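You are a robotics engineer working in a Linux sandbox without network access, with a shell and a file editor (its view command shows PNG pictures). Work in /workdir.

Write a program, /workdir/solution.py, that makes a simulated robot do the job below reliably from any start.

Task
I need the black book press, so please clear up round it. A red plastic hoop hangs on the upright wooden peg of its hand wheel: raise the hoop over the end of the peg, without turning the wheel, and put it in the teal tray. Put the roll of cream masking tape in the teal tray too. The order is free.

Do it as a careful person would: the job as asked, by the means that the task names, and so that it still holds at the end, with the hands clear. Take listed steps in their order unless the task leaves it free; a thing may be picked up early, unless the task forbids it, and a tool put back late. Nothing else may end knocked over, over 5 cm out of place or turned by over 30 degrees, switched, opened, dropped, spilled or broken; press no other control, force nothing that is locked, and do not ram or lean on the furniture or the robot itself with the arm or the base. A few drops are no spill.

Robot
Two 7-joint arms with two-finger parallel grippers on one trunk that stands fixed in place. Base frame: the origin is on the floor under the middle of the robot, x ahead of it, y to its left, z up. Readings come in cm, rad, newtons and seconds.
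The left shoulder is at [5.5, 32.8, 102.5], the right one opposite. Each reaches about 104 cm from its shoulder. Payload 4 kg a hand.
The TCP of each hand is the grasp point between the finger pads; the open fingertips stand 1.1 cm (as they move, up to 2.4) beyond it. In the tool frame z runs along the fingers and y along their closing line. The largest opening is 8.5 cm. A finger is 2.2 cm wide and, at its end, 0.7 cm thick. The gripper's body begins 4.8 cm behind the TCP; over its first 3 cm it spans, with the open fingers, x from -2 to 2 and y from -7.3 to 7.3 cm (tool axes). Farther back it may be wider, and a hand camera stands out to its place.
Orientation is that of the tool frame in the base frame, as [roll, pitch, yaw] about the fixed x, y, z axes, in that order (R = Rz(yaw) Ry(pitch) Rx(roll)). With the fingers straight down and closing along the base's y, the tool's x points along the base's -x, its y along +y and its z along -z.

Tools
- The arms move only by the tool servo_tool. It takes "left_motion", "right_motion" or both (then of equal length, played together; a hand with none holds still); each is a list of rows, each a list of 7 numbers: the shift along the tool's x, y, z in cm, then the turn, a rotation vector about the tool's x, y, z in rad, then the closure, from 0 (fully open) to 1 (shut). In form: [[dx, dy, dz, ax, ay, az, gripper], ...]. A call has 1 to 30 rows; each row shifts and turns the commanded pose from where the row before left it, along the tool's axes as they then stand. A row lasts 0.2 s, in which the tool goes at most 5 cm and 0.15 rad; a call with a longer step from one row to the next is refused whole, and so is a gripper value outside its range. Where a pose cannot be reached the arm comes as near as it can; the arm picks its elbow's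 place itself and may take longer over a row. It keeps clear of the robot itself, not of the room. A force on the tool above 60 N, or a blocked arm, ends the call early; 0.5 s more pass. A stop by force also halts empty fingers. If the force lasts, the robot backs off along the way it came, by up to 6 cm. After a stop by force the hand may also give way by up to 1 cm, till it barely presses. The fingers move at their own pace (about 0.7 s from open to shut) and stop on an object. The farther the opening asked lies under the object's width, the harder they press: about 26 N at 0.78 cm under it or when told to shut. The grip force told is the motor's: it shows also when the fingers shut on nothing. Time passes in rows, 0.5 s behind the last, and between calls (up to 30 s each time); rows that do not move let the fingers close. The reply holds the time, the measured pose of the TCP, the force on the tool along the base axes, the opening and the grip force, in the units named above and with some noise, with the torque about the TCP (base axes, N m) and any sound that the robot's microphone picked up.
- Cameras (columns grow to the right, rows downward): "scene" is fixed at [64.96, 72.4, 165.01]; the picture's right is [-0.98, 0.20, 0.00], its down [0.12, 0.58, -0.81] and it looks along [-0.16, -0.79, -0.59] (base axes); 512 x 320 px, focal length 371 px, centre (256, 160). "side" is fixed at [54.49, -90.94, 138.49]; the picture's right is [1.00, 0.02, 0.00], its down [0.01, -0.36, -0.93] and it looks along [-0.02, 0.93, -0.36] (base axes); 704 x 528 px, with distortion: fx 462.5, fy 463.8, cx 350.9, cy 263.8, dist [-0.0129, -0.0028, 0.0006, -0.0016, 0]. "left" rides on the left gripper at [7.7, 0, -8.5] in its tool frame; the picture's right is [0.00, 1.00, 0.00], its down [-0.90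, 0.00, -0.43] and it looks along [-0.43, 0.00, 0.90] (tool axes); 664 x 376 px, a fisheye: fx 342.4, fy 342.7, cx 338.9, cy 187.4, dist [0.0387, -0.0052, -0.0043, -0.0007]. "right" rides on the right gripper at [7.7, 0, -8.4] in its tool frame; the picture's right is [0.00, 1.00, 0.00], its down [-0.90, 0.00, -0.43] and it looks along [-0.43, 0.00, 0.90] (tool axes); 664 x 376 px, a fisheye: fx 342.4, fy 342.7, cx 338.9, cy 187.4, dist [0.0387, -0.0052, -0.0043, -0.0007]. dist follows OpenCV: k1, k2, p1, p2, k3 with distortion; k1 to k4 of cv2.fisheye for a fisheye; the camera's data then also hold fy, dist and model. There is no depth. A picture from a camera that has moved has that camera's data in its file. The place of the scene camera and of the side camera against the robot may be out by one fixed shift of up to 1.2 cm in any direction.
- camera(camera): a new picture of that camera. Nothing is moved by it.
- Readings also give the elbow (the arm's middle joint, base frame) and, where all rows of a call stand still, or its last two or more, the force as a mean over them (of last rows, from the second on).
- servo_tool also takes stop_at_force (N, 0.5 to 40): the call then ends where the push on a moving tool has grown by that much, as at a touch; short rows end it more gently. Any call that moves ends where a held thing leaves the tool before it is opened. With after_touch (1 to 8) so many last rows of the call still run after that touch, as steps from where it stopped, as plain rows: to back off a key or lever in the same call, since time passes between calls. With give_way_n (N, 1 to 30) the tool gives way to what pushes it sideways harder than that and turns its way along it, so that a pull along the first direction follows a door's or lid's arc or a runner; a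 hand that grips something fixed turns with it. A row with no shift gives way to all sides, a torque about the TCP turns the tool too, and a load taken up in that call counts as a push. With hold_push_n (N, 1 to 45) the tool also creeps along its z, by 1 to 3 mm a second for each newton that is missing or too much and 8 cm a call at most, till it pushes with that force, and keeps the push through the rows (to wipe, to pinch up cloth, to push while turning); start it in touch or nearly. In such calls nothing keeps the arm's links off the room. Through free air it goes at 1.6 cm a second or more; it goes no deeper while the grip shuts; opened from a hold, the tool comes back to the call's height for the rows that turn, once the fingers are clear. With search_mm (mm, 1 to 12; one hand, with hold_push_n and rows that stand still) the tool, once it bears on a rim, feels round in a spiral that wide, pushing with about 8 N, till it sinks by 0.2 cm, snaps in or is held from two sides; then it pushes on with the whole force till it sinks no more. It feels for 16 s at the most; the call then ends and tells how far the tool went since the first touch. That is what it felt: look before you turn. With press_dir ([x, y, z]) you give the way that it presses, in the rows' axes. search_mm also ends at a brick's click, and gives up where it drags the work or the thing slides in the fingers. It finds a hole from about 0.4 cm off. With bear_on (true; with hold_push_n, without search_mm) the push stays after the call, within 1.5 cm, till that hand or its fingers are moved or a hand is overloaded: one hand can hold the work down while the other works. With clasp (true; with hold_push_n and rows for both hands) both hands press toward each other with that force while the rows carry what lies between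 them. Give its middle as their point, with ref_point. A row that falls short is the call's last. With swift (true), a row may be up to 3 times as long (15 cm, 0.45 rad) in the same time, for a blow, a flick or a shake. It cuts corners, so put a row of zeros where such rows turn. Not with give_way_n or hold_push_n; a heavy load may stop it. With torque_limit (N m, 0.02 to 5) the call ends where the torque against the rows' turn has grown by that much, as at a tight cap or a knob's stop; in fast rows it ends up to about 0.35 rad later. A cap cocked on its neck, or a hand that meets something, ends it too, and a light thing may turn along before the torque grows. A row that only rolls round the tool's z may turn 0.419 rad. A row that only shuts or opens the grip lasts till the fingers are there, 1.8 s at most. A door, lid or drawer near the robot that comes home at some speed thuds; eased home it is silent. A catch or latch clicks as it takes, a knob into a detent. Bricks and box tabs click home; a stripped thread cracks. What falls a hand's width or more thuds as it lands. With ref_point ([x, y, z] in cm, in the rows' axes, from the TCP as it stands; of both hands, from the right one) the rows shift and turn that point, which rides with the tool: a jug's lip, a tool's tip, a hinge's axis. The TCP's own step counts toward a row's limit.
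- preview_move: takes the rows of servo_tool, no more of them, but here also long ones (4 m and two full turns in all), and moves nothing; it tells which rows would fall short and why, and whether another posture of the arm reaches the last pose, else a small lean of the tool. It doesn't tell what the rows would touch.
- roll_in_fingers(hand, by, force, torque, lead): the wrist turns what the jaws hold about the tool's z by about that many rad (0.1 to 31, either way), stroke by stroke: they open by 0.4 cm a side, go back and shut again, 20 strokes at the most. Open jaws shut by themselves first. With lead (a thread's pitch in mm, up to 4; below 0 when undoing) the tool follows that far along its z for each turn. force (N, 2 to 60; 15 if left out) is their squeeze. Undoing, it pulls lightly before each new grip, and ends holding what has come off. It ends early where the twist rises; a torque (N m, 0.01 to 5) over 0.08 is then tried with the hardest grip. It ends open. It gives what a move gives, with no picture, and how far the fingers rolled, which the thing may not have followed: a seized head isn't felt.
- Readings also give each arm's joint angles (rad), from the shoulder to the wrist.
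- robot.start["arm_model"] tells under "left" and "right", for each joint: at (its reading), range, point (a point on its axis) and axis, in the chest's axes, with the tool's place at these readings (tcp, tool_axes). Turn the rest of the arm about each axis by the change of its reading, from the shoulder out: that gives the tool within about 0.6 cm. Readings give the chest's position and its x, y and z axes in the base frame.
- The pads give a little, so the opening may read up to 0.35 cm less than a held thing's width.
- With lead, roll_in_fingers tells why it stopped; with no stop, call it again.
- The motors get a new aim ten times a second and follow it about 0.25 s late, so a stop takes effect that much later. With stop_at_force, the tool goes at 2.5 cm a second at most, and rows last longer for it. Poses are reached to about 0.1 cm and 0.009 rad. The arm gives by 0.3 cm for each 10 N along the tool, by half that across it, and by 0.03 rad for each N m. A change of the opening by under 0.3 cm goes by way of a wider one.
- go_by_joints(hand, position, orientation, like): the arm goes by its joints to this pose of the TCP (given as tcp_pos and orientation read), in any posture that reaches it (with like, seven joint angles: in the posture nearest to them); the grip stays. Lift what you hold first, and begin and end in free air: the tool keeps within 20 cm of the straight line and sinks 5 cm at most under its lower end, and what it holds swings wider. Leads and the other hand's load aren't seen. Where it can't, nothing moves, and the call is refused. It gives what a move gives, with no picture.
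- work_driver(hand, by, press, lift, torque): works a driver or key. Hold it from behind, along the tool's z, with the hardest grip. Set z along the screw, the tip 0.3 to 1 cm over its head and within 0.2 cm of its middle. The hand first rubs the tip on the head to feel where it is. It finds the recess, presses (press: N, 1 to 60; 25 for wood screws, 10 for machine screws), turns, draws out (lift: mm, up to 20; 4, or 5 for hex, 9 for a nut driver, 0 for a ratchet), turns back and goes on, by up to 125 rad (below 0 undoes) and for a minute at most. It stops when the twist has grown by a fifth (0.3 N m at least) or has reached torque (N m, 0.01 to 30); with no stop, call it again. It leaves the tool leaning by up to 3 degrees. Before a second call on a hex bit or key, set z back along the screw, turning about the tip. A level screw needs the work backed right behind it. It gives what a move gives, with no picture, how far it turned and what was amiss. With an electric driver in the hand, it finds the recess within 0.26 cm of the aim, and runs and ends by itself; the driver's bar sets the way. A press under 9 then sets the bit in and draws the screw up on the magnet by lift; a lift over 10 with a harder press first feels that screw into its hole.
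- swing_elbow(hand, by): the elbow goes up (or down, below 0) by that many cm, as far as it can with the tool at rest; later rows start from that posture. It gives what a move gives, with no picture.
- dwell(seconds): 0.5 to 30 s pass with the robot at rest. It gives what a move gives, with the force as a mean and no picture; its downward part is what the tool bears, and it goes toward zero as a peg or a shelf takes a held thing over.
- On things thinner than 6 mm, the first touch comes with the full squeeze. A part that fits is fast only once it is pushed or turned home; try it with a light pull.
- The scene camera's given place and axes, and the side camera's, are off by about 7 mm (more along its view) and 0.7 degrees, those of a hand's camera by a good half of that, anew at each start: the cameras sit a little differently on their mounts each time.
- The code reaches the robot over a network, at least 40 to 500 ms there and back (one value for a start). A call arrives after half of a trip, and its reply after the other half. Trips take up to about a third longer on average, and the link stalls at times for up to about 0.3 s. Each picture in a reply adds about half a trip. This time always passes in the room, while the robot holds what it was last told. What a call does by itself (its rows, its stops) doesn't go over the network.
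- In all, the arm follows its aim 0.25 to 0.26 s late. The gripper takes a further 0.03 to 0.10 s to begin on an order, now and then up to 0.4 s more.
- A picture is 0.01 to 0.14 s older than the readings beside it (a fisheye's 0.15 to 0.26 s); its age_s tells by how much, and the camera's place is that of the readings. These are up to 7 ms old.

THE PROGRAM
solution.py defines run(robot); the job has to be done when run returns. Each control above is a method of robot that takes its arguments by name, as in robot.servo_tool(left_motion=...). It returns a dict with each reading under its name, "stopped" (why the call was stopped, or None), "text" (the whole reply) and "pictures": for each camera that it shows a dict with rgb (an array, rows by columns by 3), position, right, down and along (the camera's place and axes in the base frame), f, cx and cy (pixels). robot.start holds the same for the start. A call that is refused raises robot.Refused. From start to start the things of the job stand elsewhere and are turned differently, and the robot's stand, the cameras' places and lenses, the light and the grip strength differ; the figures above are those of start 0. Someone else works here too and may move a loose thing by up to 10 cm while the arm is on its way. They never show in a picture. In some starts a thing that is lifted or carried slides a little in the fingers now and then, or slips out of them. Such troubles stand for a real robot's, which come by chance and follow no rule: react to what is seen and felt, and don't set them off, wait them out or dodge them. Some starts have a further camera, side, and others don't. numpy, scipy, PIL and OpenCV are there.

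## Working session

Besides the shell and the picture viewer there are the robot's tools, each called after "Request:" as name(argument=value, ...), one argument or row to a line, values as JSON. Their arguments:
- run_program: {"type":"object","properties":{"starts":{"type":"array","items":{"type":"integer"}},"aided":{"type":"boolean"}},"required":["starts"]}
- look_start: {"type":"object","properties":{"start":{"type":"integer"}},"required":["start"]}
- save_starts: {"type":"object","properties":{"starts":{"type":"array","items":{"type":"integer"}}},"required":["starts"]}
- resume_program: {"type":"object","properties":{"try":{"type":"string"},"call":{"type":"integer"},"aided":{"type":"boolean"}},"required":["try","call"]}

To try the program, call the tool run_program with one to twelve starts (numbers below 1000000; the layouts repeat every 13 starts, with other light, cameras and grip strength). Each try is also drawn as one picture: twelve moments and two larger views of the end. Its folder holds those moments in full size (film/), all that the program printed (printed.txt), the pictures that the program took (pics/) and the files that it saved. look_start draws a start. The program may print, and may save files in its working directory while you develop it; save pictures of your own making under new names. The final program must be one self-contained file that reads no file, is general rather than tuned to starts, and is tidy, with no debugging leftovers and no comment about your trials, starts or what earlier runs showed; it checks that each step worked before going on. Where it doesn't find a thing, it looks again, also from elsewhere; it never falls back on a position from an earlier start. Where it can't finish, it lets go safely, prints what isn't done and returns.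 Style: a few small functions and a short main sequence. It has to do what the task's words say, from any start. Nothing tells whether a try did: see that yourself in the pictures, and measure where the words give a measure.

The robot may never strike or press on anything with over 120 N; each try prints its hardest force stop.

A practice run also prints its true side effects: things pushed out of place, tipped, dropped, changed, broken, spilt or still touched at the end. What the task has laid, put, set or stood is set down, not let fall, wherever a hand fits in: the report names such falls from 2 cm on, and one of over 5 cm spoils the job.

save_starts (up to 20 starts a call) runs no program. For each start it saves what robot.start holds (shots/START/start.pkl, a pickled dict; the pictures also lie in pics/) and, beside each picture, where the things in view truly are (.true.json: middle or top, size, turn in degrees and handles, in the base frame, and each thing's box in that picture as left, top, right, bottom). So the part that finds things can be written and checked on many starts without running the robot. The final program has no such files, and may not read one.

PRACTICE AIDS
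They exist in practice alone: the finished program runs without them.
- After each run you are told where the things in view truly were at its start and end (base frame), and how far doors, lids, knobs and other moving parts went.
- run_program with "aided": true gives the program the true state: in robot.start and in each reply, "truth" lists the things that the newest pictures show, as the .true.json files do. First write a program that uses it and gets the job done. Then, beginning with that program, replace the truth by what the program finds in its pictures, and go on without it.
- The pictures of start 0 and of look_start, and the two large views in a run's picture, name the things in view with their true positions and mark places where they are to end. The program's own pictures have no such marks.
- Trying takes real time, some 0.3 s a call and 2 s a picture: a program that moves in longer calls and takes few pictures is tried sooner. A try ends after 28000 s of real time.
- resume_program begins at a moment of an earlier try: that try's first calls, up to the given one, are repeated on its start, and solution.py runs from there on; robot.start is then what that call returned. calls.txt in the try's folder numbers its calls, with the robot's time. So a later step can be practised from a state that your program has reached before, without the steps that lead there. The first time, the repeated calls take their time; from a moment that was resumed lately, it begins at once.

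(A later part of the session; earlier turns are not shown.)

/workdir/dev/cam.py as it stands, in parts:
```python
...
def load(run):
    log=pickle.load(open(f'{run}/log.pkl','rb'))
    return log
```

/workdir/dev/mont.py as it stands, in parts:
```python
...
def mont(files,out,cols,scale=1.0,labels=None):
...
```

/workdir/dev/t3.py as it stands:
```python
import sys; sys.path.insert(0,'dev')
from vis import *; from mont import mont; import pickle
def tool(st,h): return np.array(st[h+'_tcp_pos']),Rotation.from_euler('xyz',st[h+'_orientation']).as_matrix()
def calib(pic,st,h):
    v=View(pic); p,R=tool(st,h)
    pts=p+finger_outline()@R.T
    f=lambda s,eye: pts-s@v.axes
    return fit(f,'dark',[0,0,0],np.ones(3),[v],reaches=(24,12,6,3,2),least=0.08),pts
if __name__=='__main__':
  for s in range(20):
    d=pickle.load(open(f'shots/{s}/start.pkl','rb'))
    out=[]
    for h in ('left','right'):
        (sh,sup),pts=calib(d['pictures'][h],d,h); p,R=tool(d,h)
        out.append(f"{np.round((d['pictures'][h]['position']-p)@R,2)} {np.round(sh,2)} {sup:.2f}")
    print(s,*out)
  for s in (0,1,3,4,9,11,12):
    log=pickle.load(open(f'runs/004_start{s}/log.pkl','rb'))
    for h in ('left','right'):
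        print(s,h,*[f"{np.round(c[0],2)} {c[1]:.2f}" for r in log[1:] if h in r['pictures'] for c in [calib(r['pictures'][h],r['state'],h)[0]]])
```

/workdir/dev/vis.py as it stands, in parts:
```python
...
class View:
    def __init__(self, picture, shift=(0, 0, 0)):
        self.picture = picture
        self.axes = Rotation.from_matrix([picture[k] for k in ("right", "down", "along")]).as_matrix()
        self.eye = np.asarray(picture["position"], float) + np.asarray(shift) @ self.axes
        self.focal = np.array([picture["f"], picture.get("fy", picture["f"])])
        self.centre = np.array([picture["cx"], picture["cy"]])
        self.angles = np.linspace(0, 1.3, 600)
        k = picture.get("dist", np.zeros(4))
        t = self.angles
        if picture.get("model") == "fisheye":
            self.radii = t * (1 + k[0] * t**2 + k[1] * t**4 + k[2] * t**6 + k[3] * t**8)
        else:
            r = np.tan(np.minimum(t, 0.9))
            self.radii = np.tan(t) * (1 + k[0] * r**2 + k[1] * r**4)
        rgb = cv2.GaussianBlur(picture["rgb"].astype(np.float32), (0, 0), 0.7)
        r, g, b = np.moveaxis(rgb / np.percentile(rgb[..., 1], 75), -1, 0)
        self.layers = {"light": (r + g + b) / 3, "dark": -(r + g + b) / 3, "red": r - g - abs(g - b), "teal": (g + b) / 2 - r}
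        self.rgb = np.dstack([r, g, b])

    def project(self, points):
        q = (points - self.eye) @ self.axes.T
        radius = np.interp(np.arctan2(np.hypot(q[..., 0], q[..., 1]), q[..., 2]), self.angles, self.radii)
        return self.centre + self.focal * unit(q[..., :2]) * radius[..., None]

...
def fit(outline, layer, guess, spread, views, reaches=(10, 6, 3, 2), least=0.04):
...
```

View /workdir/dev/m1.png

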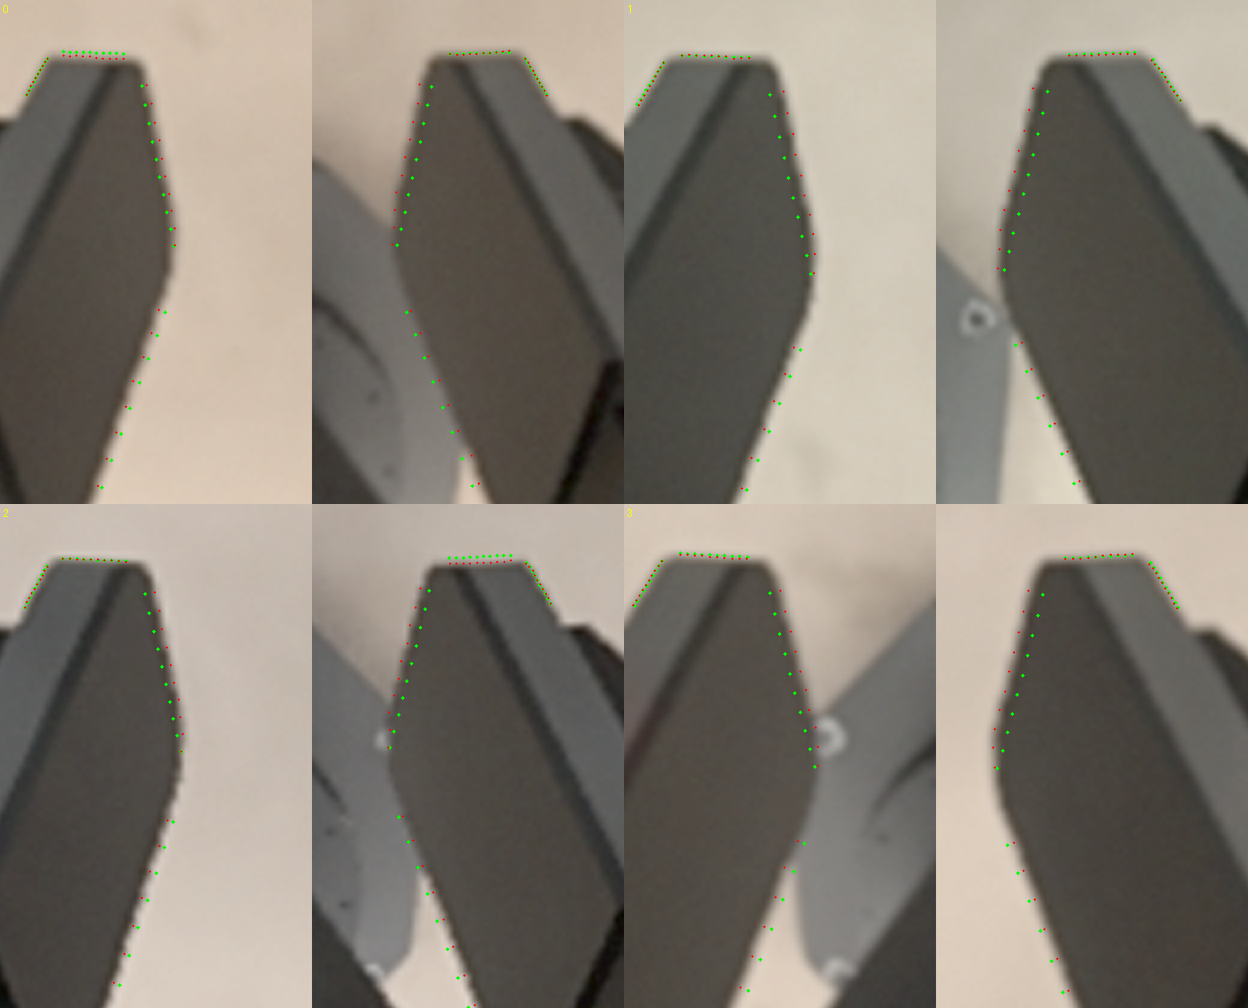

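```bash
cd /workdir && cat > dev/t5.py <<'E'
import sys; sys.path.insert(0,'dev')
from t3 import *
np.set_printoptions(suppress=True,precision=2,linewidth=200)
def truth(r):
    T={}
    for t in r['truth']:
        if 'top' in t and 'tray' in t['name']: T['tray']=np.array([*t['top'][:2],86,np.radians(t['yaw'])])
        if 'hoop' in t['name']: T['hoop']=np.array([*t['centre'],-np.tan(np.radians(t['tilt'])),0])
        if 'tape' in t['name']: T['tape']=np.array([*t['centre'],0,0])
    return T
if __name__=='__main__':
  ims=[]
  for s in (0,1,3,4,9,11,12):
    log=pickle.load(open(f'runs/004_start{s}/log.pkl','rb')); T=truth(log[0])
    sh={h:calib(log[k]['pictures'][h],log[k]['state'],h)[0][0] for h,k in (('left',1),('right',2))}
    V=[View(r['pictures'][h],sh[h]) for r in log[1:] for h in r['pictures']]
    p,sup=fit(hoop_outline,'red',[*T['hoop'],3.9,.6],np.ones(7),[V[2],V[3],V[5]],least=.1); print(s,'hoop',p[:5]-T['hoop'],p[5:],round(sup,2))
    p2,sup=fit(tape_outline,'light',[*T['tape'],4.2,2.9],np.array([1,1,1,.01,.01,1,1]),[V[2],V[4],V[5]],reaches=(5,3,2,2),least=.03); print(s,'tape',p2[:5]-T['tape'],p2[5:],round(sup,2))
    p3,sup=fit(tray_outline,'teal',[*T['tray'],10,5.5,1.5,0],np.ones(8),[V[1],V[3],V[5]],least=.06); print(s,'tray',p3[:4]-T['tray'],p3[4:],round(sup,2))
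    if s in (0,12):
      for v,o,q in ((V[5],hoop_outline,p),(V[2],tape_outline,p2),(V[3],tray_outline,p3)):
        uv=v.project(o(q,v.eye)).reshape(-1,2); S=4 if o!=tape_outline else 8
        im=cv2.resize(v.picture['rgb'],None,fx=S,fy=S,interpolation=cv2.INTER_CUBIC)
        for a in uv: cv2.circle(im,np.int32((a+.5)*S-.5),1,(0,0,255),-1)
        c=np.int32(uv.mean(0)*S); ims.append(np.array(__import__('PIL.Image').Image.fromarray(im).crop((c[0]-300,c[1]-300,c[0]+300,c[1]+300))))
  mont(ims,'dev/m1.png',3,0.8)
E
python3 dev/t5.py
```

```text
0 hoop [ 0.16  0.03 -0.3   0.02  0.  ] [3.72 0.56] 0.71
0 tape [ 0.64  0.24 -0.44 -0.01  0.  ] [4.13 3.1 ] 0.64
0 tray [-0.2  -0.04  0.21 -0.  ] [9.85 5.43 1.22 0.17] 0.8
1 hoop [ 0.44 -0.04 -0.25 -0.02  0.01] [3.74 0.55] 0.7
1 tape [ 0.43  0.17 -0.62 -0.    0.01] [4.13 3.1 ] 0.57
1 tray [ 0.26 -0.2  -0.37  0.  ] [10.03  5.49  1.28  0.19] 0.75
3 hoop [ 0.3   0.13  0.02 -0.09  0.02] [3.73 0.56] 0.72
3 tape [ 0.5   0.33 -0.69 -0.   -0.  ] [4.13 3.08] 0.85
3 tray [ 0.42  0.04  0.08 -0.  ] [9.9  5.51 1.34 0.23] 0.9
4 hoop [ 0.17  0.08  0.05 -0.04 -0.  ] [3.69 0.56] 0.74
4 tape [ 0.17  0.25 -0.08 -0.    0.  ] [4.09 3.07] 0.88
4 tray [ 0.43  0.18 -0.58 -0.01] [10.08  5.53  1.26  0.19] 0.84
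9 hoop [ 0.18 -0.08  0.15 -0.04  0.  ] [3.7  0.55] 0.81
9 tape [ 0.29 -0.01  0.06 -0.    0.  ] [4.08 3.05] 0.97
9 tray [ 0.54 -0.27 -0.16 -0.01] [10.02  5.39  1.11  0.3 ] 0.7
11 hoop [ 0.17  0.02  0.17 -0.02 -0.  ] [3.7  0.55] 0.88
11 tape [ 0.29  0.03  0.34 -0.    0.  ] [4.08 3.04] 0.98
11 tray [ 0.63  0.14 -0.25  0.01] [9.96 5.49 1.2  0.18] 0.82
12 hoop [ 0.26 -0.   -0.12 -0.05  0.01] [3.71 0.56] 0.78
12 tape [ 0.45  0.45 -0.72  0.    0.  ] [4.15 3.1 ] 1.0
12 tray [ 0.22 -0.13 -0.03  0.01] [9.93 5.44 1.28 0.11] 0.85
```

View /workdir/dev/m1.png

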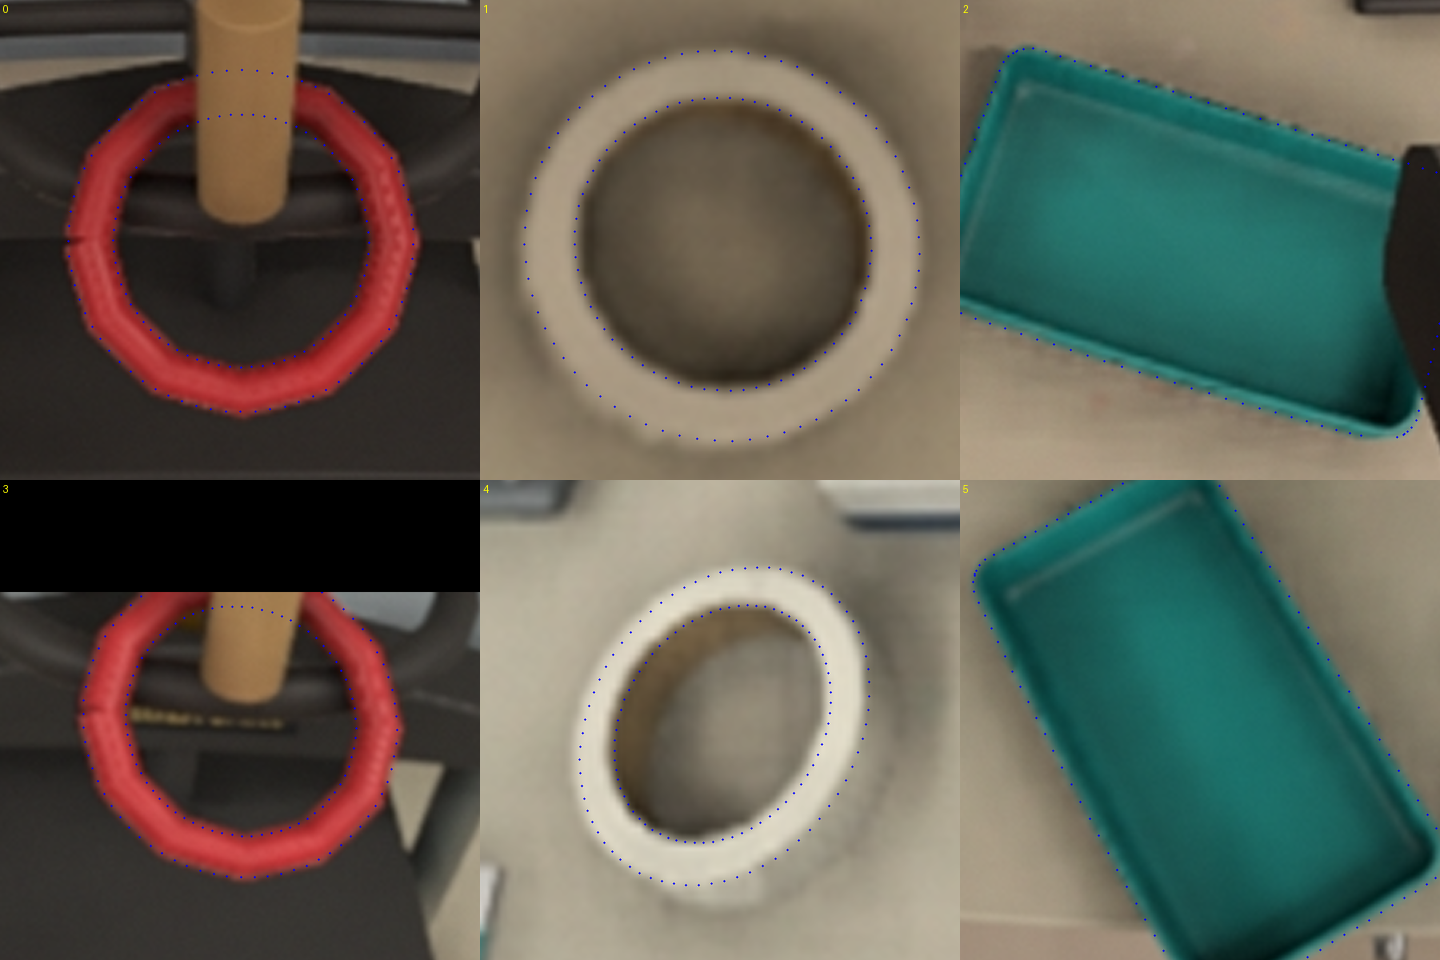

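```bash
cd /workdir && cp dev/vis.py dev/vis_old.py && sed -i 's/from vis import/from vis_old import/' dev/t3.py && cat > dev/part_see.py <<'E'
"""Clears the red hoop and the masking tape from round the book press into the teal tray.

Lengths are in cm, angles in rad, and a pose is a 4 x 4 matrix in the base frame.
"""
from collections import namedtuple

import cv2
import numpy as np
from scipy import ndimage
from scipy.spatial.transform import Rotation

UP = np.array([0.0, 0.0, 1.0])
TRAY_HALF, TRAY_INSIDE = np.array([10.0, 5.5]), np.array([9.4, 4.9])
TRAY_HEIGHT, TRAY_FLOOR = 3.5, 0.4
PEG_LIFT = 13.5
FINGERTIP = 2.4  # how far the nearly shut fingertips stand beyond the TCP
AREA = np.array([[44.0, -72.0], [100.0, 72.0]])  # the part of the room that the arms can work in
CELL = 0.4
CELLS = np.stack(np.meshgrid(*(np.arange(*ends, CELL) for ends in AREA.T), indexing="ij"), -1)


class Setback(Exception):
    """A step did not work out; the scene has to be looked at anew."""


# Geometry

def unit(v):
    return v / (np.linalg.norm(v, axis=-1, keepdims=True) + 1e-12)


def make_pose(place=(0, 0, 0), turn=(0, 0, 0)):
    """Poses from places and rotation vectors, which are broadcast against each other."""
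    place, turn = np.broadcast_arrays(np.asarray(place, float), np.asarray(turn, float))
    pose = np.tile(np.eye(4), place.shape[:-1] + (1, 1))
    pose[..., :3, :3] = Rotation.from_rotvec(turn.reshape(-1, 3).copy()).as_matrix().reshape(place.shape + (3,))
    pose[..., :3, 3] = place
    return pose


def apply(pose, points):
    return np.asarray(points, float) @ np.swapaxes(pose[..., :3, :3], -1, -2) + pose[..., None, :3, 3]


def local(pose, points):
    return (points - pose[:3, 3]) @ pose[:3, :3]


def at_height(xy, z):
    return np.concatenate([xy, np.full(np.shape(xy)[:-1] + (1,), z)], -1)


def circle(count):
    angles = np.linspace(0, 2 * np.pi, count, endpoint=False)
    return at_height(np.c_[np.cos(angles), np.sin(angles)], 0)


# Shapes. An outline is a set of curves with the thing on their left, as seen from `eye`.

def hoop_outline(eye):
    spokes = circle(72)
    core = 3.72 * spokes
    side = 0.56 * unit(np.cross(core - eye, np.cross(UP, spokes)))
    return np.array([core + side, (core - side)[::-1]])


def tape_outline(eye):
    return np.array([4.1 * circle(72), 3.06 * circle(72)[::-1]]) + UP


def tray_rim(count, grown=0.0):
    edge = np.clip(circle(count)[:, :2] * [14, 9.5], -TRAY_HALF, TRAY_HALF)
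    core = np.clip(edge, 1.25 - TRAY_HALF, TRAY_HALF - 1.25)
    return at_height(core + (1.25 + grown) * unit(edge - core), 0)


def tray_outline(eye):
    rim, foot = tray_rim(120), tray_rim(120, -0.2)
    wall_in_view = np.sum((rim - foot) * (eye - rim), 1) > 0
    return np.where(wall_in_view[:, None], foot, rim + TRAY_HEIGHT * UP)[None]


def finger_outline(eye):
    edges = [([1.1, 4.95, 0.5], [1.1, 4.95, 1.0]), ([1.1, 4.85, 1.1], [1.1, 4.35, 1.1]),
             ([0.8, 4.25, 1.1], [-0.8, 4.25, 1.1]), ([-1.1, 4.25, 0.6], [-1.1, 4.25, -1.9])]
    lines = np.array([np.linspace(a, b, 10) for a, b in edges])
    return np.concatenate([lines, lines[:, ::-1] * [1, -1, 1]])


def ring_probes(radius, reach, z):
    spokes = circle(16)
    return np.array([[radius * spokes] * 2, [(radius - reach) * spokes, (radius + reach) * spokes]]).reshape(2, -1, 3) + z * UP


# layer: where it stands out; probes: points on it, and points just beside it; freedom: of its pose in a fit
Shape = namedtuple("Shape", "name layer contrast outline probes freedom radius outer half_height",
                   defaults=(0, 0, 0))
HOOP = Shape("hoop", "red", 0.3, hoop_outline, ring_probes(3.72, 1.2, 0), (1, 1, 1, 0.3, 0.3, 0), 3.72, 4.4, 0.6)
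TAPE = Shape("tape roll", "light", 0.1, tape_outline, ring_probes(3.6, 1.15, 1), (1, 1, 1, 0.3, 0.3, 0), 3.6, 4.2, 1.0)
TRAY = Shape("tray", "teal", 0.2, tray_outline, np.array([tray_rim(24, -1.3), tray_rim(24, 1.5)]) + 2.5 * UP,
             (1, 1, 1, 0, 0, 0.3))
FINGERS = Shape("fingers", "dark", 0.25, finger_outline, None, (1, 1, 1, 0, 0, 0))


# Seeing

class View:
    """A hand camera's picture. `shift` corrects the camera's given place, along its own axes."""

    def __init__(self, picture, shift=(0, 0, 0)):
        self.axes = Rotation.from_matrix([picture[k] for k in ("right", "down", "along")]).as_matrix()
        self.eye = picture["position"] + np.asarray(shift) @ self.axes
        self.focal = np.array([picture["f"], picture.get("fy", picture["f"])])
        self.centre = np.array([picture["cx"], picture["cy"]])
        self.angles = np.linspace(0, 1.3, 600)
        if picture.get("model") == "fisheye":
            self.radii = self.angles * np.polyval([*picture["dist"][::-1], 1], self.angles ** 2)
        else:
            k1, k2 = picture.get("dist", (0, 0))[:2]
            self.radii = np.tan(self.angles) * np.polyval([k2, k1, 1], np.tan(np.minimum(self.angles, 0.9)) ** 2)
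        rgb = cv2.GaussianBlur(picture["rgb"].astype(np.float32), (0, 0), 0.7)
        rgb /= np.percentile(rgb[..., 1], 75) + 1
        r, g, b = cv2.split(rgb)
        light = (r + g + b) / 3
        self.layers = {"rgb": rgb, "light": light, "dark": -light, "red": r - g - abs(g - b), "teal": (g + b) / 2 - r}

    def project(self, points):
        q = (points - self.eye) @ self.axes.T
        radius = np.interp(np.arctan2(np.hypot(q[..., 0], q[..., 1]), q[..., 2]), self.angles, self.radii)
        return self.centre + self.focal * unit(q[..., :2]) * radius[..., None]

    def rays(self, pixels):
        q = (pixels - self.centre) / self.focal
        angle = np.interp(np.linalg.norm(q, axis=-1), self.radii, self.angles)[..., None]
        return np.concatenate([unit(q) * np.sin(angle), np.cos(angle)], -1) @ self.axes

    def sample(self, layer, pixels):
        """The layer's values at these pixels, NaN outside the picture."""
        image = self.layers[layer]
        planes = [ndimage.map_coordinates(plane, [pixels[..., 1], pixels[..., 0]], order=1, cval=np.nan)
                  for plane in cv2.split(image)]
        return planes[0] if image.ndim == 2 else np.stack(planes, -1)


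def find_edges(view, shape, curves, reach):
    """The strongest edges within `reach` pixels of the curves: their pixels, and normals that are 0 if none."""
    pixels = view.project(curves)
    normals = unit(np.gradient(pixels, axis=1))[..., ::-1].reshape(-1, 2) * [-1, 1]
    pixels = pixels.reshape(-1, 2)
    steps = np.arange(-reach - 1.5, reach + 1.6, 0.25)
    profile = view.sample(shape.layer, pixels[:, None] + steps[:, None] * normals[:, None])
    fall, steps = np.nan_to_num(profile[:, :-8] - profile[:, 8:]), steps[4:-4]
    peak = np.argmax(fall * (1 - 0.4 * (steps / reach) ** 2), 1)
    around = np.clip(peak[:, None] + np.arange(-4, 5), 0, len(steps) - 1)
    weight = np.maximum(np.take_along_axis(fall, around, 1), 1e-4) ** 4
    offset = (steps[around] * weight).sum(1) / weight.sum(1)
    found = (fall.max(1) > 0.3 * shape.contrast) & (abs(offset) < reach)
    return pixels + offset[:, None] * normals, normals * found[:, None]


def fit(view, shape, pose, reaches=(0.7, 0.5, 0.3, 0.2, 0.15)):
    """Draws the shape's outline onto the picture's edges. Gives the pose and the share of outline borne out."""
    scale = view.focal[0] / np.linalg.norm(pose[:3, 3] - view.eye)
    freedom = np.diag(shape.freedom)
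    nudges = make_pose(1e-3 * freedom[:, :3], 1e-3 * freedom[:, 3:])
    for reach in np.maximum(np.multiply(reaches, scale), 2):
        points = shape.outline(local(pose, view.eye))
        edges, normals = find_edges(view, shape, apply(pose, points), reach)

        def misses(poses):
            return np.sum((view.project(apply(poses, points.reshape(-1, 3))) - edges) * normals, -1)

        for _ in range(3):
            miss = misses(pose)
            slope = (misses(pose @ nudges) - miss) * 1e3
            weighted = slope / (1 + (3 * miss / reach) ** 2)
            step = -freedom @ np.linalg.solve(weighted @ slope.T + 10 * np.eye(6), weighted @ miss)
            pose = pose @ make_pose(step[:3], step[3:])
    return pose, np.mean(normals.any(1) & (abs(misses(pose)) < 0.6 * reach))


def best_fit(view, shape, guesses, tries=4):
    """Fits the shape from the likeliest few of many guesses."""
    on, beside = (view.sample(shape.layer, view.project(apply(guesses, probes))) for probes in shape.probes)
    scores = np.nan_to_num(np.clip((on - beside) / shape.contrast, -1, 1)).mean(1)
    fits = [(None, 0.0)]
    while len(fits) <= tries and scores.max(initial=0) > 0.25:
        guess = guesses[np.argmax(scores)]
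        fits.append(fit(view, shape, guess))
        scores[np.linalg.norm(guesses[:, :3, 2:] - guess[:3, 2:], axis=1) @ [5, 1] < 2.5] = 0
    return max(fits, key=lambda found: found[1])


def hoop_guesses(view, bench):
    """Rings of all slants, as far off as each red patch's size tells."""
    patches, _ = cv2.findContours(np.uint8(view.layers["red"] > 0.42), cv2.RETR_EXTERNAL, cv2.CHAIN_APPROX_NONE)
    slants = np.concatenate([[[0, 0, 0]]] + [slant * circle(12) for slant in (0.35, 0.7)])
    guesses = [np.zeros((0, 4, 4))]
    for patch in (p for p in patches if len(p) > 60):
        rays = view.rays(cv2.convexHull(patch)[:, 0])
        spans = np.linalg.norm(rays[:, None] - rays, axis=-1)
        middle = unit(rays[list(np.unravel_index(spans.argmax(), spans.shape))].sum(0))
        centre = view.eye + middle * 2 * HOOP.outer / spans.max()
        if bench - 8 < centre[2] < bench + 40:
            places = centre + np.random.default_rng(0).normal(0, 0.7, (60, 1, 3))
            guesses.append(make_pose(places, slants).reshape(-1, 4, 4))
    return np.concatenate(guesses)


def tape_guesses(view, bench):
    places = np.concatenate([at_height(CELLS.reshape(-1, 2), bench + z) for z in (1.2, 3.2)])
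    middle, rim = (view.sample("light", view.project(places + [0, y, 1])) for y in (2.4, 3.6))
    return make_pose(places[rim - middle > 0.02])


def tray_guesses(view, bench):
    places = at_height(CELLS[::2, ::2].reshape(-1, 2), bench)
    teal = np.nanmax([view.sample("teal", view.project(places + 2 * UP + 3 * way)) for way in circle(4)] + [0 * places[:, 0]], 0)
    return make_pose(places[teal > 0.15][:, None], np.outer(np.arange(0, np.pi, 0.15), UP)).reshape(-1, 4, 4)


def locate(view, shape, bench):
    guesses = {HOOP.name: hoop_guesses, TAPE.name: tape_guesses, TRAY.name: tray_guesses}[shape.name]
    return best_fit(view, shape, guesses(view, bench))
E
cat > dev/t6.py <<'E'
import sys,time; sys.path.insert(0,'dev')
from part_see import *; from mont import mont; import pickle
np.set_printoptions(suppress=True,precision=2,linewidth=200)
def tool(st,h):
    T=make_pose(st[h+'_tcp_pos'],Rotation.from_euler('xyz',st[h+'_orientation']).as_rotvec()); return T
def calib(pic,st,h):
    v=View(pic);T=tool(st,h); P,sup=fit(v,FINGERS,T,(1.0,.5,.25,.12,.08))
    return v.axes@(T[:3,3]-P[:3,3]),sup
def truth(r):
    T={}
    for t in r['truth']:
        if 'top' in t and 'tray' in t['name']: T['tray']=make_pose([*t['top'][:2],t['top'][2]-.4],[0,0,np.radians(t['yaw'])])
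        if 'hoop' in t['name']: T['hoop']=make_pose(t['centre'],[0,-np.radians(t['tilt']),0])
        if 'tape' in t['name']: T['tape roll']=make_pose(t['centre'])
    return T
if __name__=='__main__':
  for s in (0,1,9,12):
    log=pickle.load(open(f'runs/004_start{s}/log.pkl','rb')); T=truth(log[0])
    sh={h:calib(log[k]['pictures'][h],log[k]['state'],h)[0] for h,k in (('left',1),('right',2))}
    V=[View(r['pictures'][h],sh[h]) for r in log[1:] for h in r['pictures']]
    for k,v in enumerate(V):
        out=[]
        for S in (HOOP,TAPE,TRAY):
            t=time.time(); P,sup=locate(v,S,86)
            out.append(f"{S.name[:4]} {sup:.2f} {(P[:3,3]-T[S.name][:3,3]) if P is not None else ''} {time.time()-t:.1f}s".ljust(40))
        print(s,k,*out)
E
python3 dev/t6.py
```

```text
0 0 hoop 0.00  0.0s                          tape 1.00 [ 0.44  0.28 -0.23] 0.3s       tray 0.34 [-10.91  75.62   1.3 ] 0.4s   
0 1 hoop 0.23 [ 10.5   20.9  -17.96] 0.1s    tape 0.99 [-0.3   0.16 -0.84] 0.2s       tray 0.97 [-0.18 -0.07 -0.42] 0.3s      
0 2 hoop 0.88 [ 0.42  0.1  -0.05] 0.1s       tape 1.00 [ 0.55  0.28 -0.1 ] 0.5s       tray 0.67 [ 1.02 -1.09 -1.38] 0.4s      
0 3 hoop 0.88 [ 0.13  0.11 -0.43] 0.1s       tape 0.99 [-0.14 -0.05 -0.56] 0.4s       tray 0.76 [-0.08 -0.1  -0.33] 0.3s      
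0 4 hoop 0.00  0.0s                          tape 0.76 [ 0.64  0.31 -0.33] 0.3s       tray 0.34 [-3.21 79.04  0.17] 0.2s      
0 5 hoop 0.90 [ 0.16 -0.01 -0.26] 0.1s       tape 0.45 [-0.46 -0.5   0.89] 0.5s       tray 0.67 [ 0.1  -1.13 -1.11] 0.4s      
1 0 hoop 0.00  0.0s                          tape 0.97 [ 0.26  0.14 -0.36] 0.2s       tray 0.66 [ 0.52 -1.11 -1.4 ] 0.4s      
1 1 hoop 0.00  0.0s                          tape 1.00 [-0.09  0.1  -0.6 ] 0.2s       tray 0.97 [-0.01 -0.12 -0.3 ] 0.3s      
1 2 hoop 0.40 [ 4.38 -5.31 -3.99] 0.1s       tape 0.99 [ 0.37  0.26 -0.23] 0.4s       tray 0.97 [ 0.67 -0.67 -1.25] 0.4s      
1 3 hoop 0.89 [ 0.34 -0.06 -0.19] 0.1s       tape 1.00 [ 0.19 -0.2  -0.46] 0.4s       tray 0.97 [ 0.24 -0.25 -0.27] 0.3s      
1 4 hoop 0.00  0.0s                          tape 0.47 [37.16 49.88  0.48] 0.3s       tray 0.34 [ 1.18  0.25 -1.47] 0.3s      
1 5 hoop 0.90 [ 0.44  0.26 -0.36] 0.1s       tape 0.58 [ 0.15  0.01 -0.42] 0.4s       tray 0.86 [ 0.31 -0.19 -0.34] 0.4s      
9 0 hoop 0.00  0.0s                          tape 1.00 [ 0.14 -0.16 -0.12] 0.2s       tray 0.36 [-13.59  80.82  -0.68] 0.3s   
9 1 hoop 0.00  0.0s                          tape 1.00 [ 0.53  0.05 -0.38] 0.2s       tray 0.42 [ 0.46 -0.16  0.12] 0.2s      
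9 2 hoop 0.88 [ 0.03 -0.14  0.1 ] 0.1s       tape 0.98 [ 0.31 -0.08 -0.07] 0.4s       tray 0.59 [ 0.48 -1.13 -0.71] 0.4s      
9 3 hoop 0.90 [ 0.46 -0.25 -0.19] 0.1s       tape 0.99 [ 0.64  0.07 -0.24] 0.4s       tray 0.79 [ 0.79 -0.29 -0.44] 0.4s      
9 4 hoop 0.00  0.0s                          tape 1.00 [ 0.14 -0.09 -0.13] 0.3s       tray 0.41 [-13.49  80.7   -1.1 ] 0.2s   
9 5 hoop 0.86 [ 0.23 -0.02  0.14] 0.1s       tape 1.00 [ 0.49  0.06 -0.12] 0.4s       tray 0.78 [ 0.68 -0.38 -0.36] 0.5s      
12 0 hoop 0.00  0.0s                          tape 0.99 [ 0.16  0.1  -0.21] 0.2s       tray 0.70 [ 0.03 -0.71 -1.16] 0.4s      
12 1 hoop 0.00  0.0s                          tape 0.44 [  8.36 -23.73   0.78] 0.2s    tray 0.97 [ 0.17 -0.07 -0.43] 0.3s      
12 2 hoop 0.89 [ 0.16 -0.05 -0.35] 0.1s       tape 1.00 [ 0.24  0.22 -0.07] 0.4s       tray 0.75 [ 0.13 -0.03 -0.7 ] 0.4s      
12 3 hoop 0.88 [ 0.36 -0.22 -0.38] 0.1s       tape 0.43 [  23.39 -107.58    0.23] 0.4s tray 0.97 [ 0.32 -0.1  -0.37] 0.3s      
12 4 hoop 0.00  0.0s                          tape 1.00 [ 0.17  0.26 -0.13] 0.4s       tray 0.41 [ 0.1  -1.42 -1.61] 0.3s      
12 5 hoop 0.84 [ 0.28 -0.03 -0.02] 0.1s       tape 1.00 [ 0.48  0.24 -0.63] 0.4s       tray 0.62 [ 0.33 -0.15 -0.21] 0.3s      
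```

```bash
cd /workdir && cat > dev/part_map.py <<'E'


Bench = namedtuple("Bench", "height to_clutter to_machine")


def signed_distance(mask):
    return CELL * (ndimage.distance_transform_edt(~mask) - ndimage.distance_transform_edt(mask))


def map_bench(views, height):
    """How far each cell of the bench is from anything that is not bare bench, and from the dark machines."""
    tops = np.array([view.sample("rgb", view.project(at_height(CELLS, height))) for view in views])
    bare, open_above = np.zeros((2,) + CELLS.shape[:2], bool)
    for top in tops:
        light = np.nan_to_num(top.mean(-1), nan=0.0) + 0.01
        tint = np.nan_to_num(top / light[..., None])
        pale = (light > 0.6) & (np.ptp(tint, axis=-1) < 0.45)
        patches, count = ndimage.label(ndimage.binary_opening(
            pale & (ndimage.gaussian_gradient_magnitude(np.log(light), 0.8) < 0.035), iterations=2))
        large = np.bincount(patches.ravel()) * CELL ** 2 > 300
        bare |= large[patches] & (patches > 0)
        open_above |= (light > 0.6) | (abs(tint[..., 0] - tint[..., 1]) > 0.5)
    machines = ndimage.binary_opening(~open_above, np.ones((13, 13)))
    return Bench(height, signed_distance(~bare), signed_distance(machines))
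E
cat > dev/t7.py <<'E'
import sys,time; sys.path.insert(0,'dev')
from t6 import *
exec(open('dev/part_map.py').read())
ims=[]
for run in ['runs/003_start2']+[f'runs/004_start{s}' for s in (0,1,3,4,9,11,12)]:
    log=pickle.load(open(f'{run}/log.pkl','rb'))
    sh={h:calib(log[k]['pictures'][h],log[k]['state'],h)[0] for h,k in (('left',1),('right',2))}
    V=[View(r['pictures'][h],sh[h]) for r in log[1:5] for h in r['pictures']]
    B=map_bench(V,86)
    a,b=[np.nan_to_num(v.sample('rgb',v.project(at_height(CELLS,86)))) for v in V[2:4]]
    im=np.clip(np.where(CELLS[...,1:]>0,a,b)*150,0,255)
    im[B.to_clutter>0]*=[0.7,1.2,0.7]; im[B.to_machine<0]+=[90,0,90]
    ims.append(np.clip(im,0,255).astype(np.uint8)[::-1,::-1])
mont(ims,'dev/m1.png',2,2)
E
python3 dev/t7.py
```

```text
(no output)
```

View /workdir/dev/m1.png

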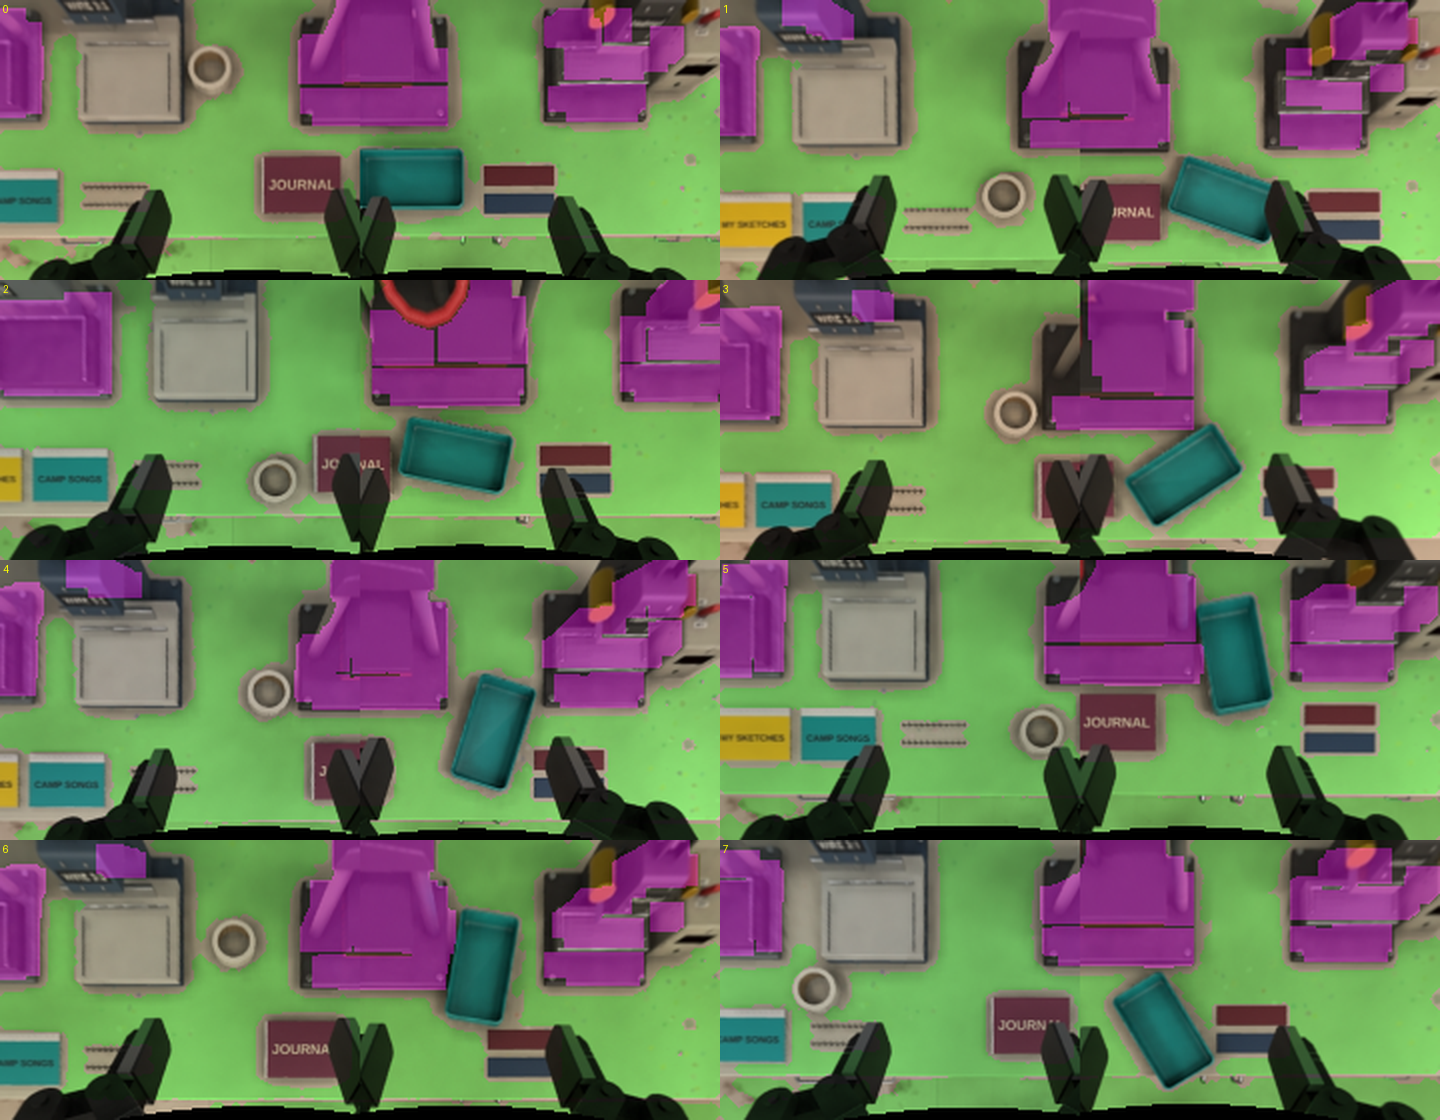

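```bash
cd /workdir && cat > dev/part_map.py <<'E'


Bench = namedtuple("Bench", "height front to_clutter to_machine")


def signed_distance(mask):
    return CELL * (ndimage.distance_transform_edt(~mask) - ndimage.distance_transform_edt(mask))


def map_bench(views, height):
    """The bench's front edge, and how far each cell is from anything but bare bench and from the machines."""
    bare, vivid = np.zeros((2,) + CELLS.shape[:2], bool)
    warmth = []
    for view in views:
        top = np.nan_to_num(view.sample("rgb", view.project(at_height(CELLS, height)))) + 0.01
        light = top.mean(-1)
        tint = top / light[..., None]
        smooth = ndimage.gaussian_gradient_magnitude(np.log(light), 0.8) < 0.035
        patches, _ = ndimage.label(ndimage.binary_opening(smooth & (light > 0.6) & (np.ptp(tint, axis=-1) < 0.45), iterations=2))
        plain = (patches > 0) & (np.bincount(patches.ravel())[patches] * CELL ** 2 > 300)
        bare |= plain
        vivid |= (np.ptp(tint, axis=-1) > 0.65) & (light > 0.25)
        red = tint[..., 0] - tint[..., 1]
        warmth.append(np.where(plain, red - np.median(red[plain & (CELLS[..., 0] > 58)]), np.nan))
    print(np.round(np.nanmedian(warmth,(0,2))[:60:3],3))
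    front = 0
    bulky = ndimage.binary_opening(~bare & ~ndimage.binary_dilation(vivid, iterations=3), np.ones((12, 30)))
    machines = np.logical_or.accumulate(bulky, 0) & ~bare
    return Bench(height, front, signed_distance(~bare), signed_distance(machines))
E
python3 dev/t7.py 2>&1 | grep -v -i warn
```

```text
  return fnb._ureduce(a, func=_nanmedian, keepdims=keepdims,
[ 0.05  0.05  0.05  0.05  0.06  0.06  0.06  0.01 -0.   -0.   -0.   -0.   -0.   -0.   -0.   -0.   -0.   -0.   -0.   -0.  ]
[ 0.05  0.05  0.05 -0.   -0.   -0.   -0.01 -0.   -0.   -0.   -0.   -0.   -0.   -0.   -0.   -0.    0.    0.    0.    0.  ]
[ 0.05  0.05  0.05  0.05  0.05  0.06  0.06  0.02 -0.   -0.   -0.   -0.   -0.    0.    0.    0.    0.    0.01  0.    0.  ]
[ 0.05  0.05  0.05  0.02 -0.   -0.   -0.   -0.   -0.   -0.   -0.   -0.   -0.   -0.   -0.   -0.    0.    0.    0.    0.  ]
[ 0.05  0.05  0.05  0.01 -0.   -0.   -0.   -0.   -0.   -0.   -0.   -0.   -0.   -0.   -0.   -0.   -0.    0.    0.    0.  ]
[ 0.05  0.05  0.05  0.05  0.05  0.06  0.06  0.05  0.   -0.    0.    0.    0.    0.   -0.   -0.   -0.   -0.   -0.   -0.  ]
[ 0.05  0.06  0.06   nan -0.   -0.   -0.   -0.   -0.   -0.   -0.   -0.   -0.   -0.   -0.   -0.    0.    0.    0.    0.  ]
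[ 0.05  0.05  0.05  0.05  0.05  0.06  0.06  0.02 -0.   -0.   -0.   -0.   -0.   -0.   -0.    0.   -0.    0.    0.   -0.  ]
```

View /workdir/dev/m1.png

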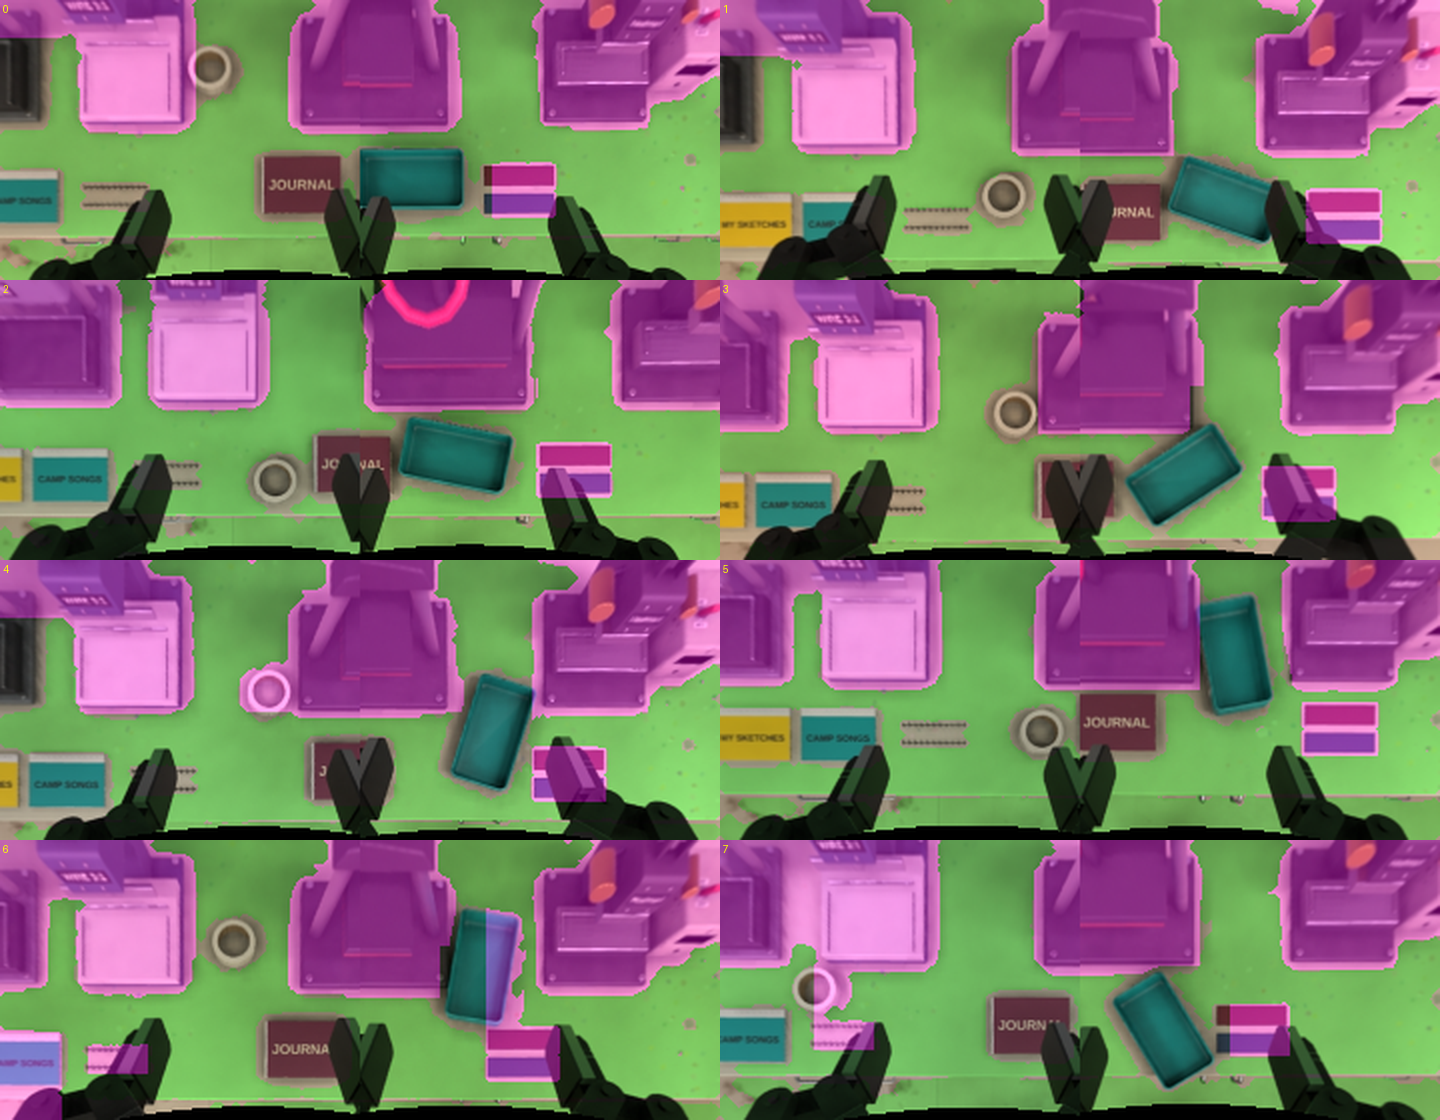

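```bash
cd /workdir && cat > dev/t8.py <<'E'
import sys; sys.path.insert(0,'dev')
from t6 import *
from PIL import Image
ims=[]
for s,h in ((2,'right'),(3,'left'),(5,'right'),(8,'right')):
    d=pickle.load(open(f'shots/{s}/start.pkl','rb')); v=View(d['pictures']['side']); T=tool(d,h); S=3
    im=cv2.resize(np.clip((d['pictures']['side']['rgb']/255.)**0.6*255,0,255).astype(np.uint8),None,fx=S,fy=S,interpolation=cv2.INTER_CUBIC)
    ax=0 if s in (2,3) else 1
    for a in range(-12,13,2):
        for z in range(-30,3,2):
            p=np.zeros(3);p[ax]=a;p[2]=z
            uv=(v.project(apply(T,[p]))[0]+.5)*S
            cv2.circle(im,np.int32(uv),3 if (a%10==0 and z%10==0) else 1,(255,0,0),-1)
    c=np.int32(v.project(apply(T,[[0,0,-12]]))[0]*S)
    ims.append(np.array(Image.fromarray(im).crop((c[0]-330,c[1]-420,c[0]+330,c[1]+380))))
mont(ims,'dev/m1.png',4,0.7)
E
python3 dev/t8.py
```

```text
(no output)
```

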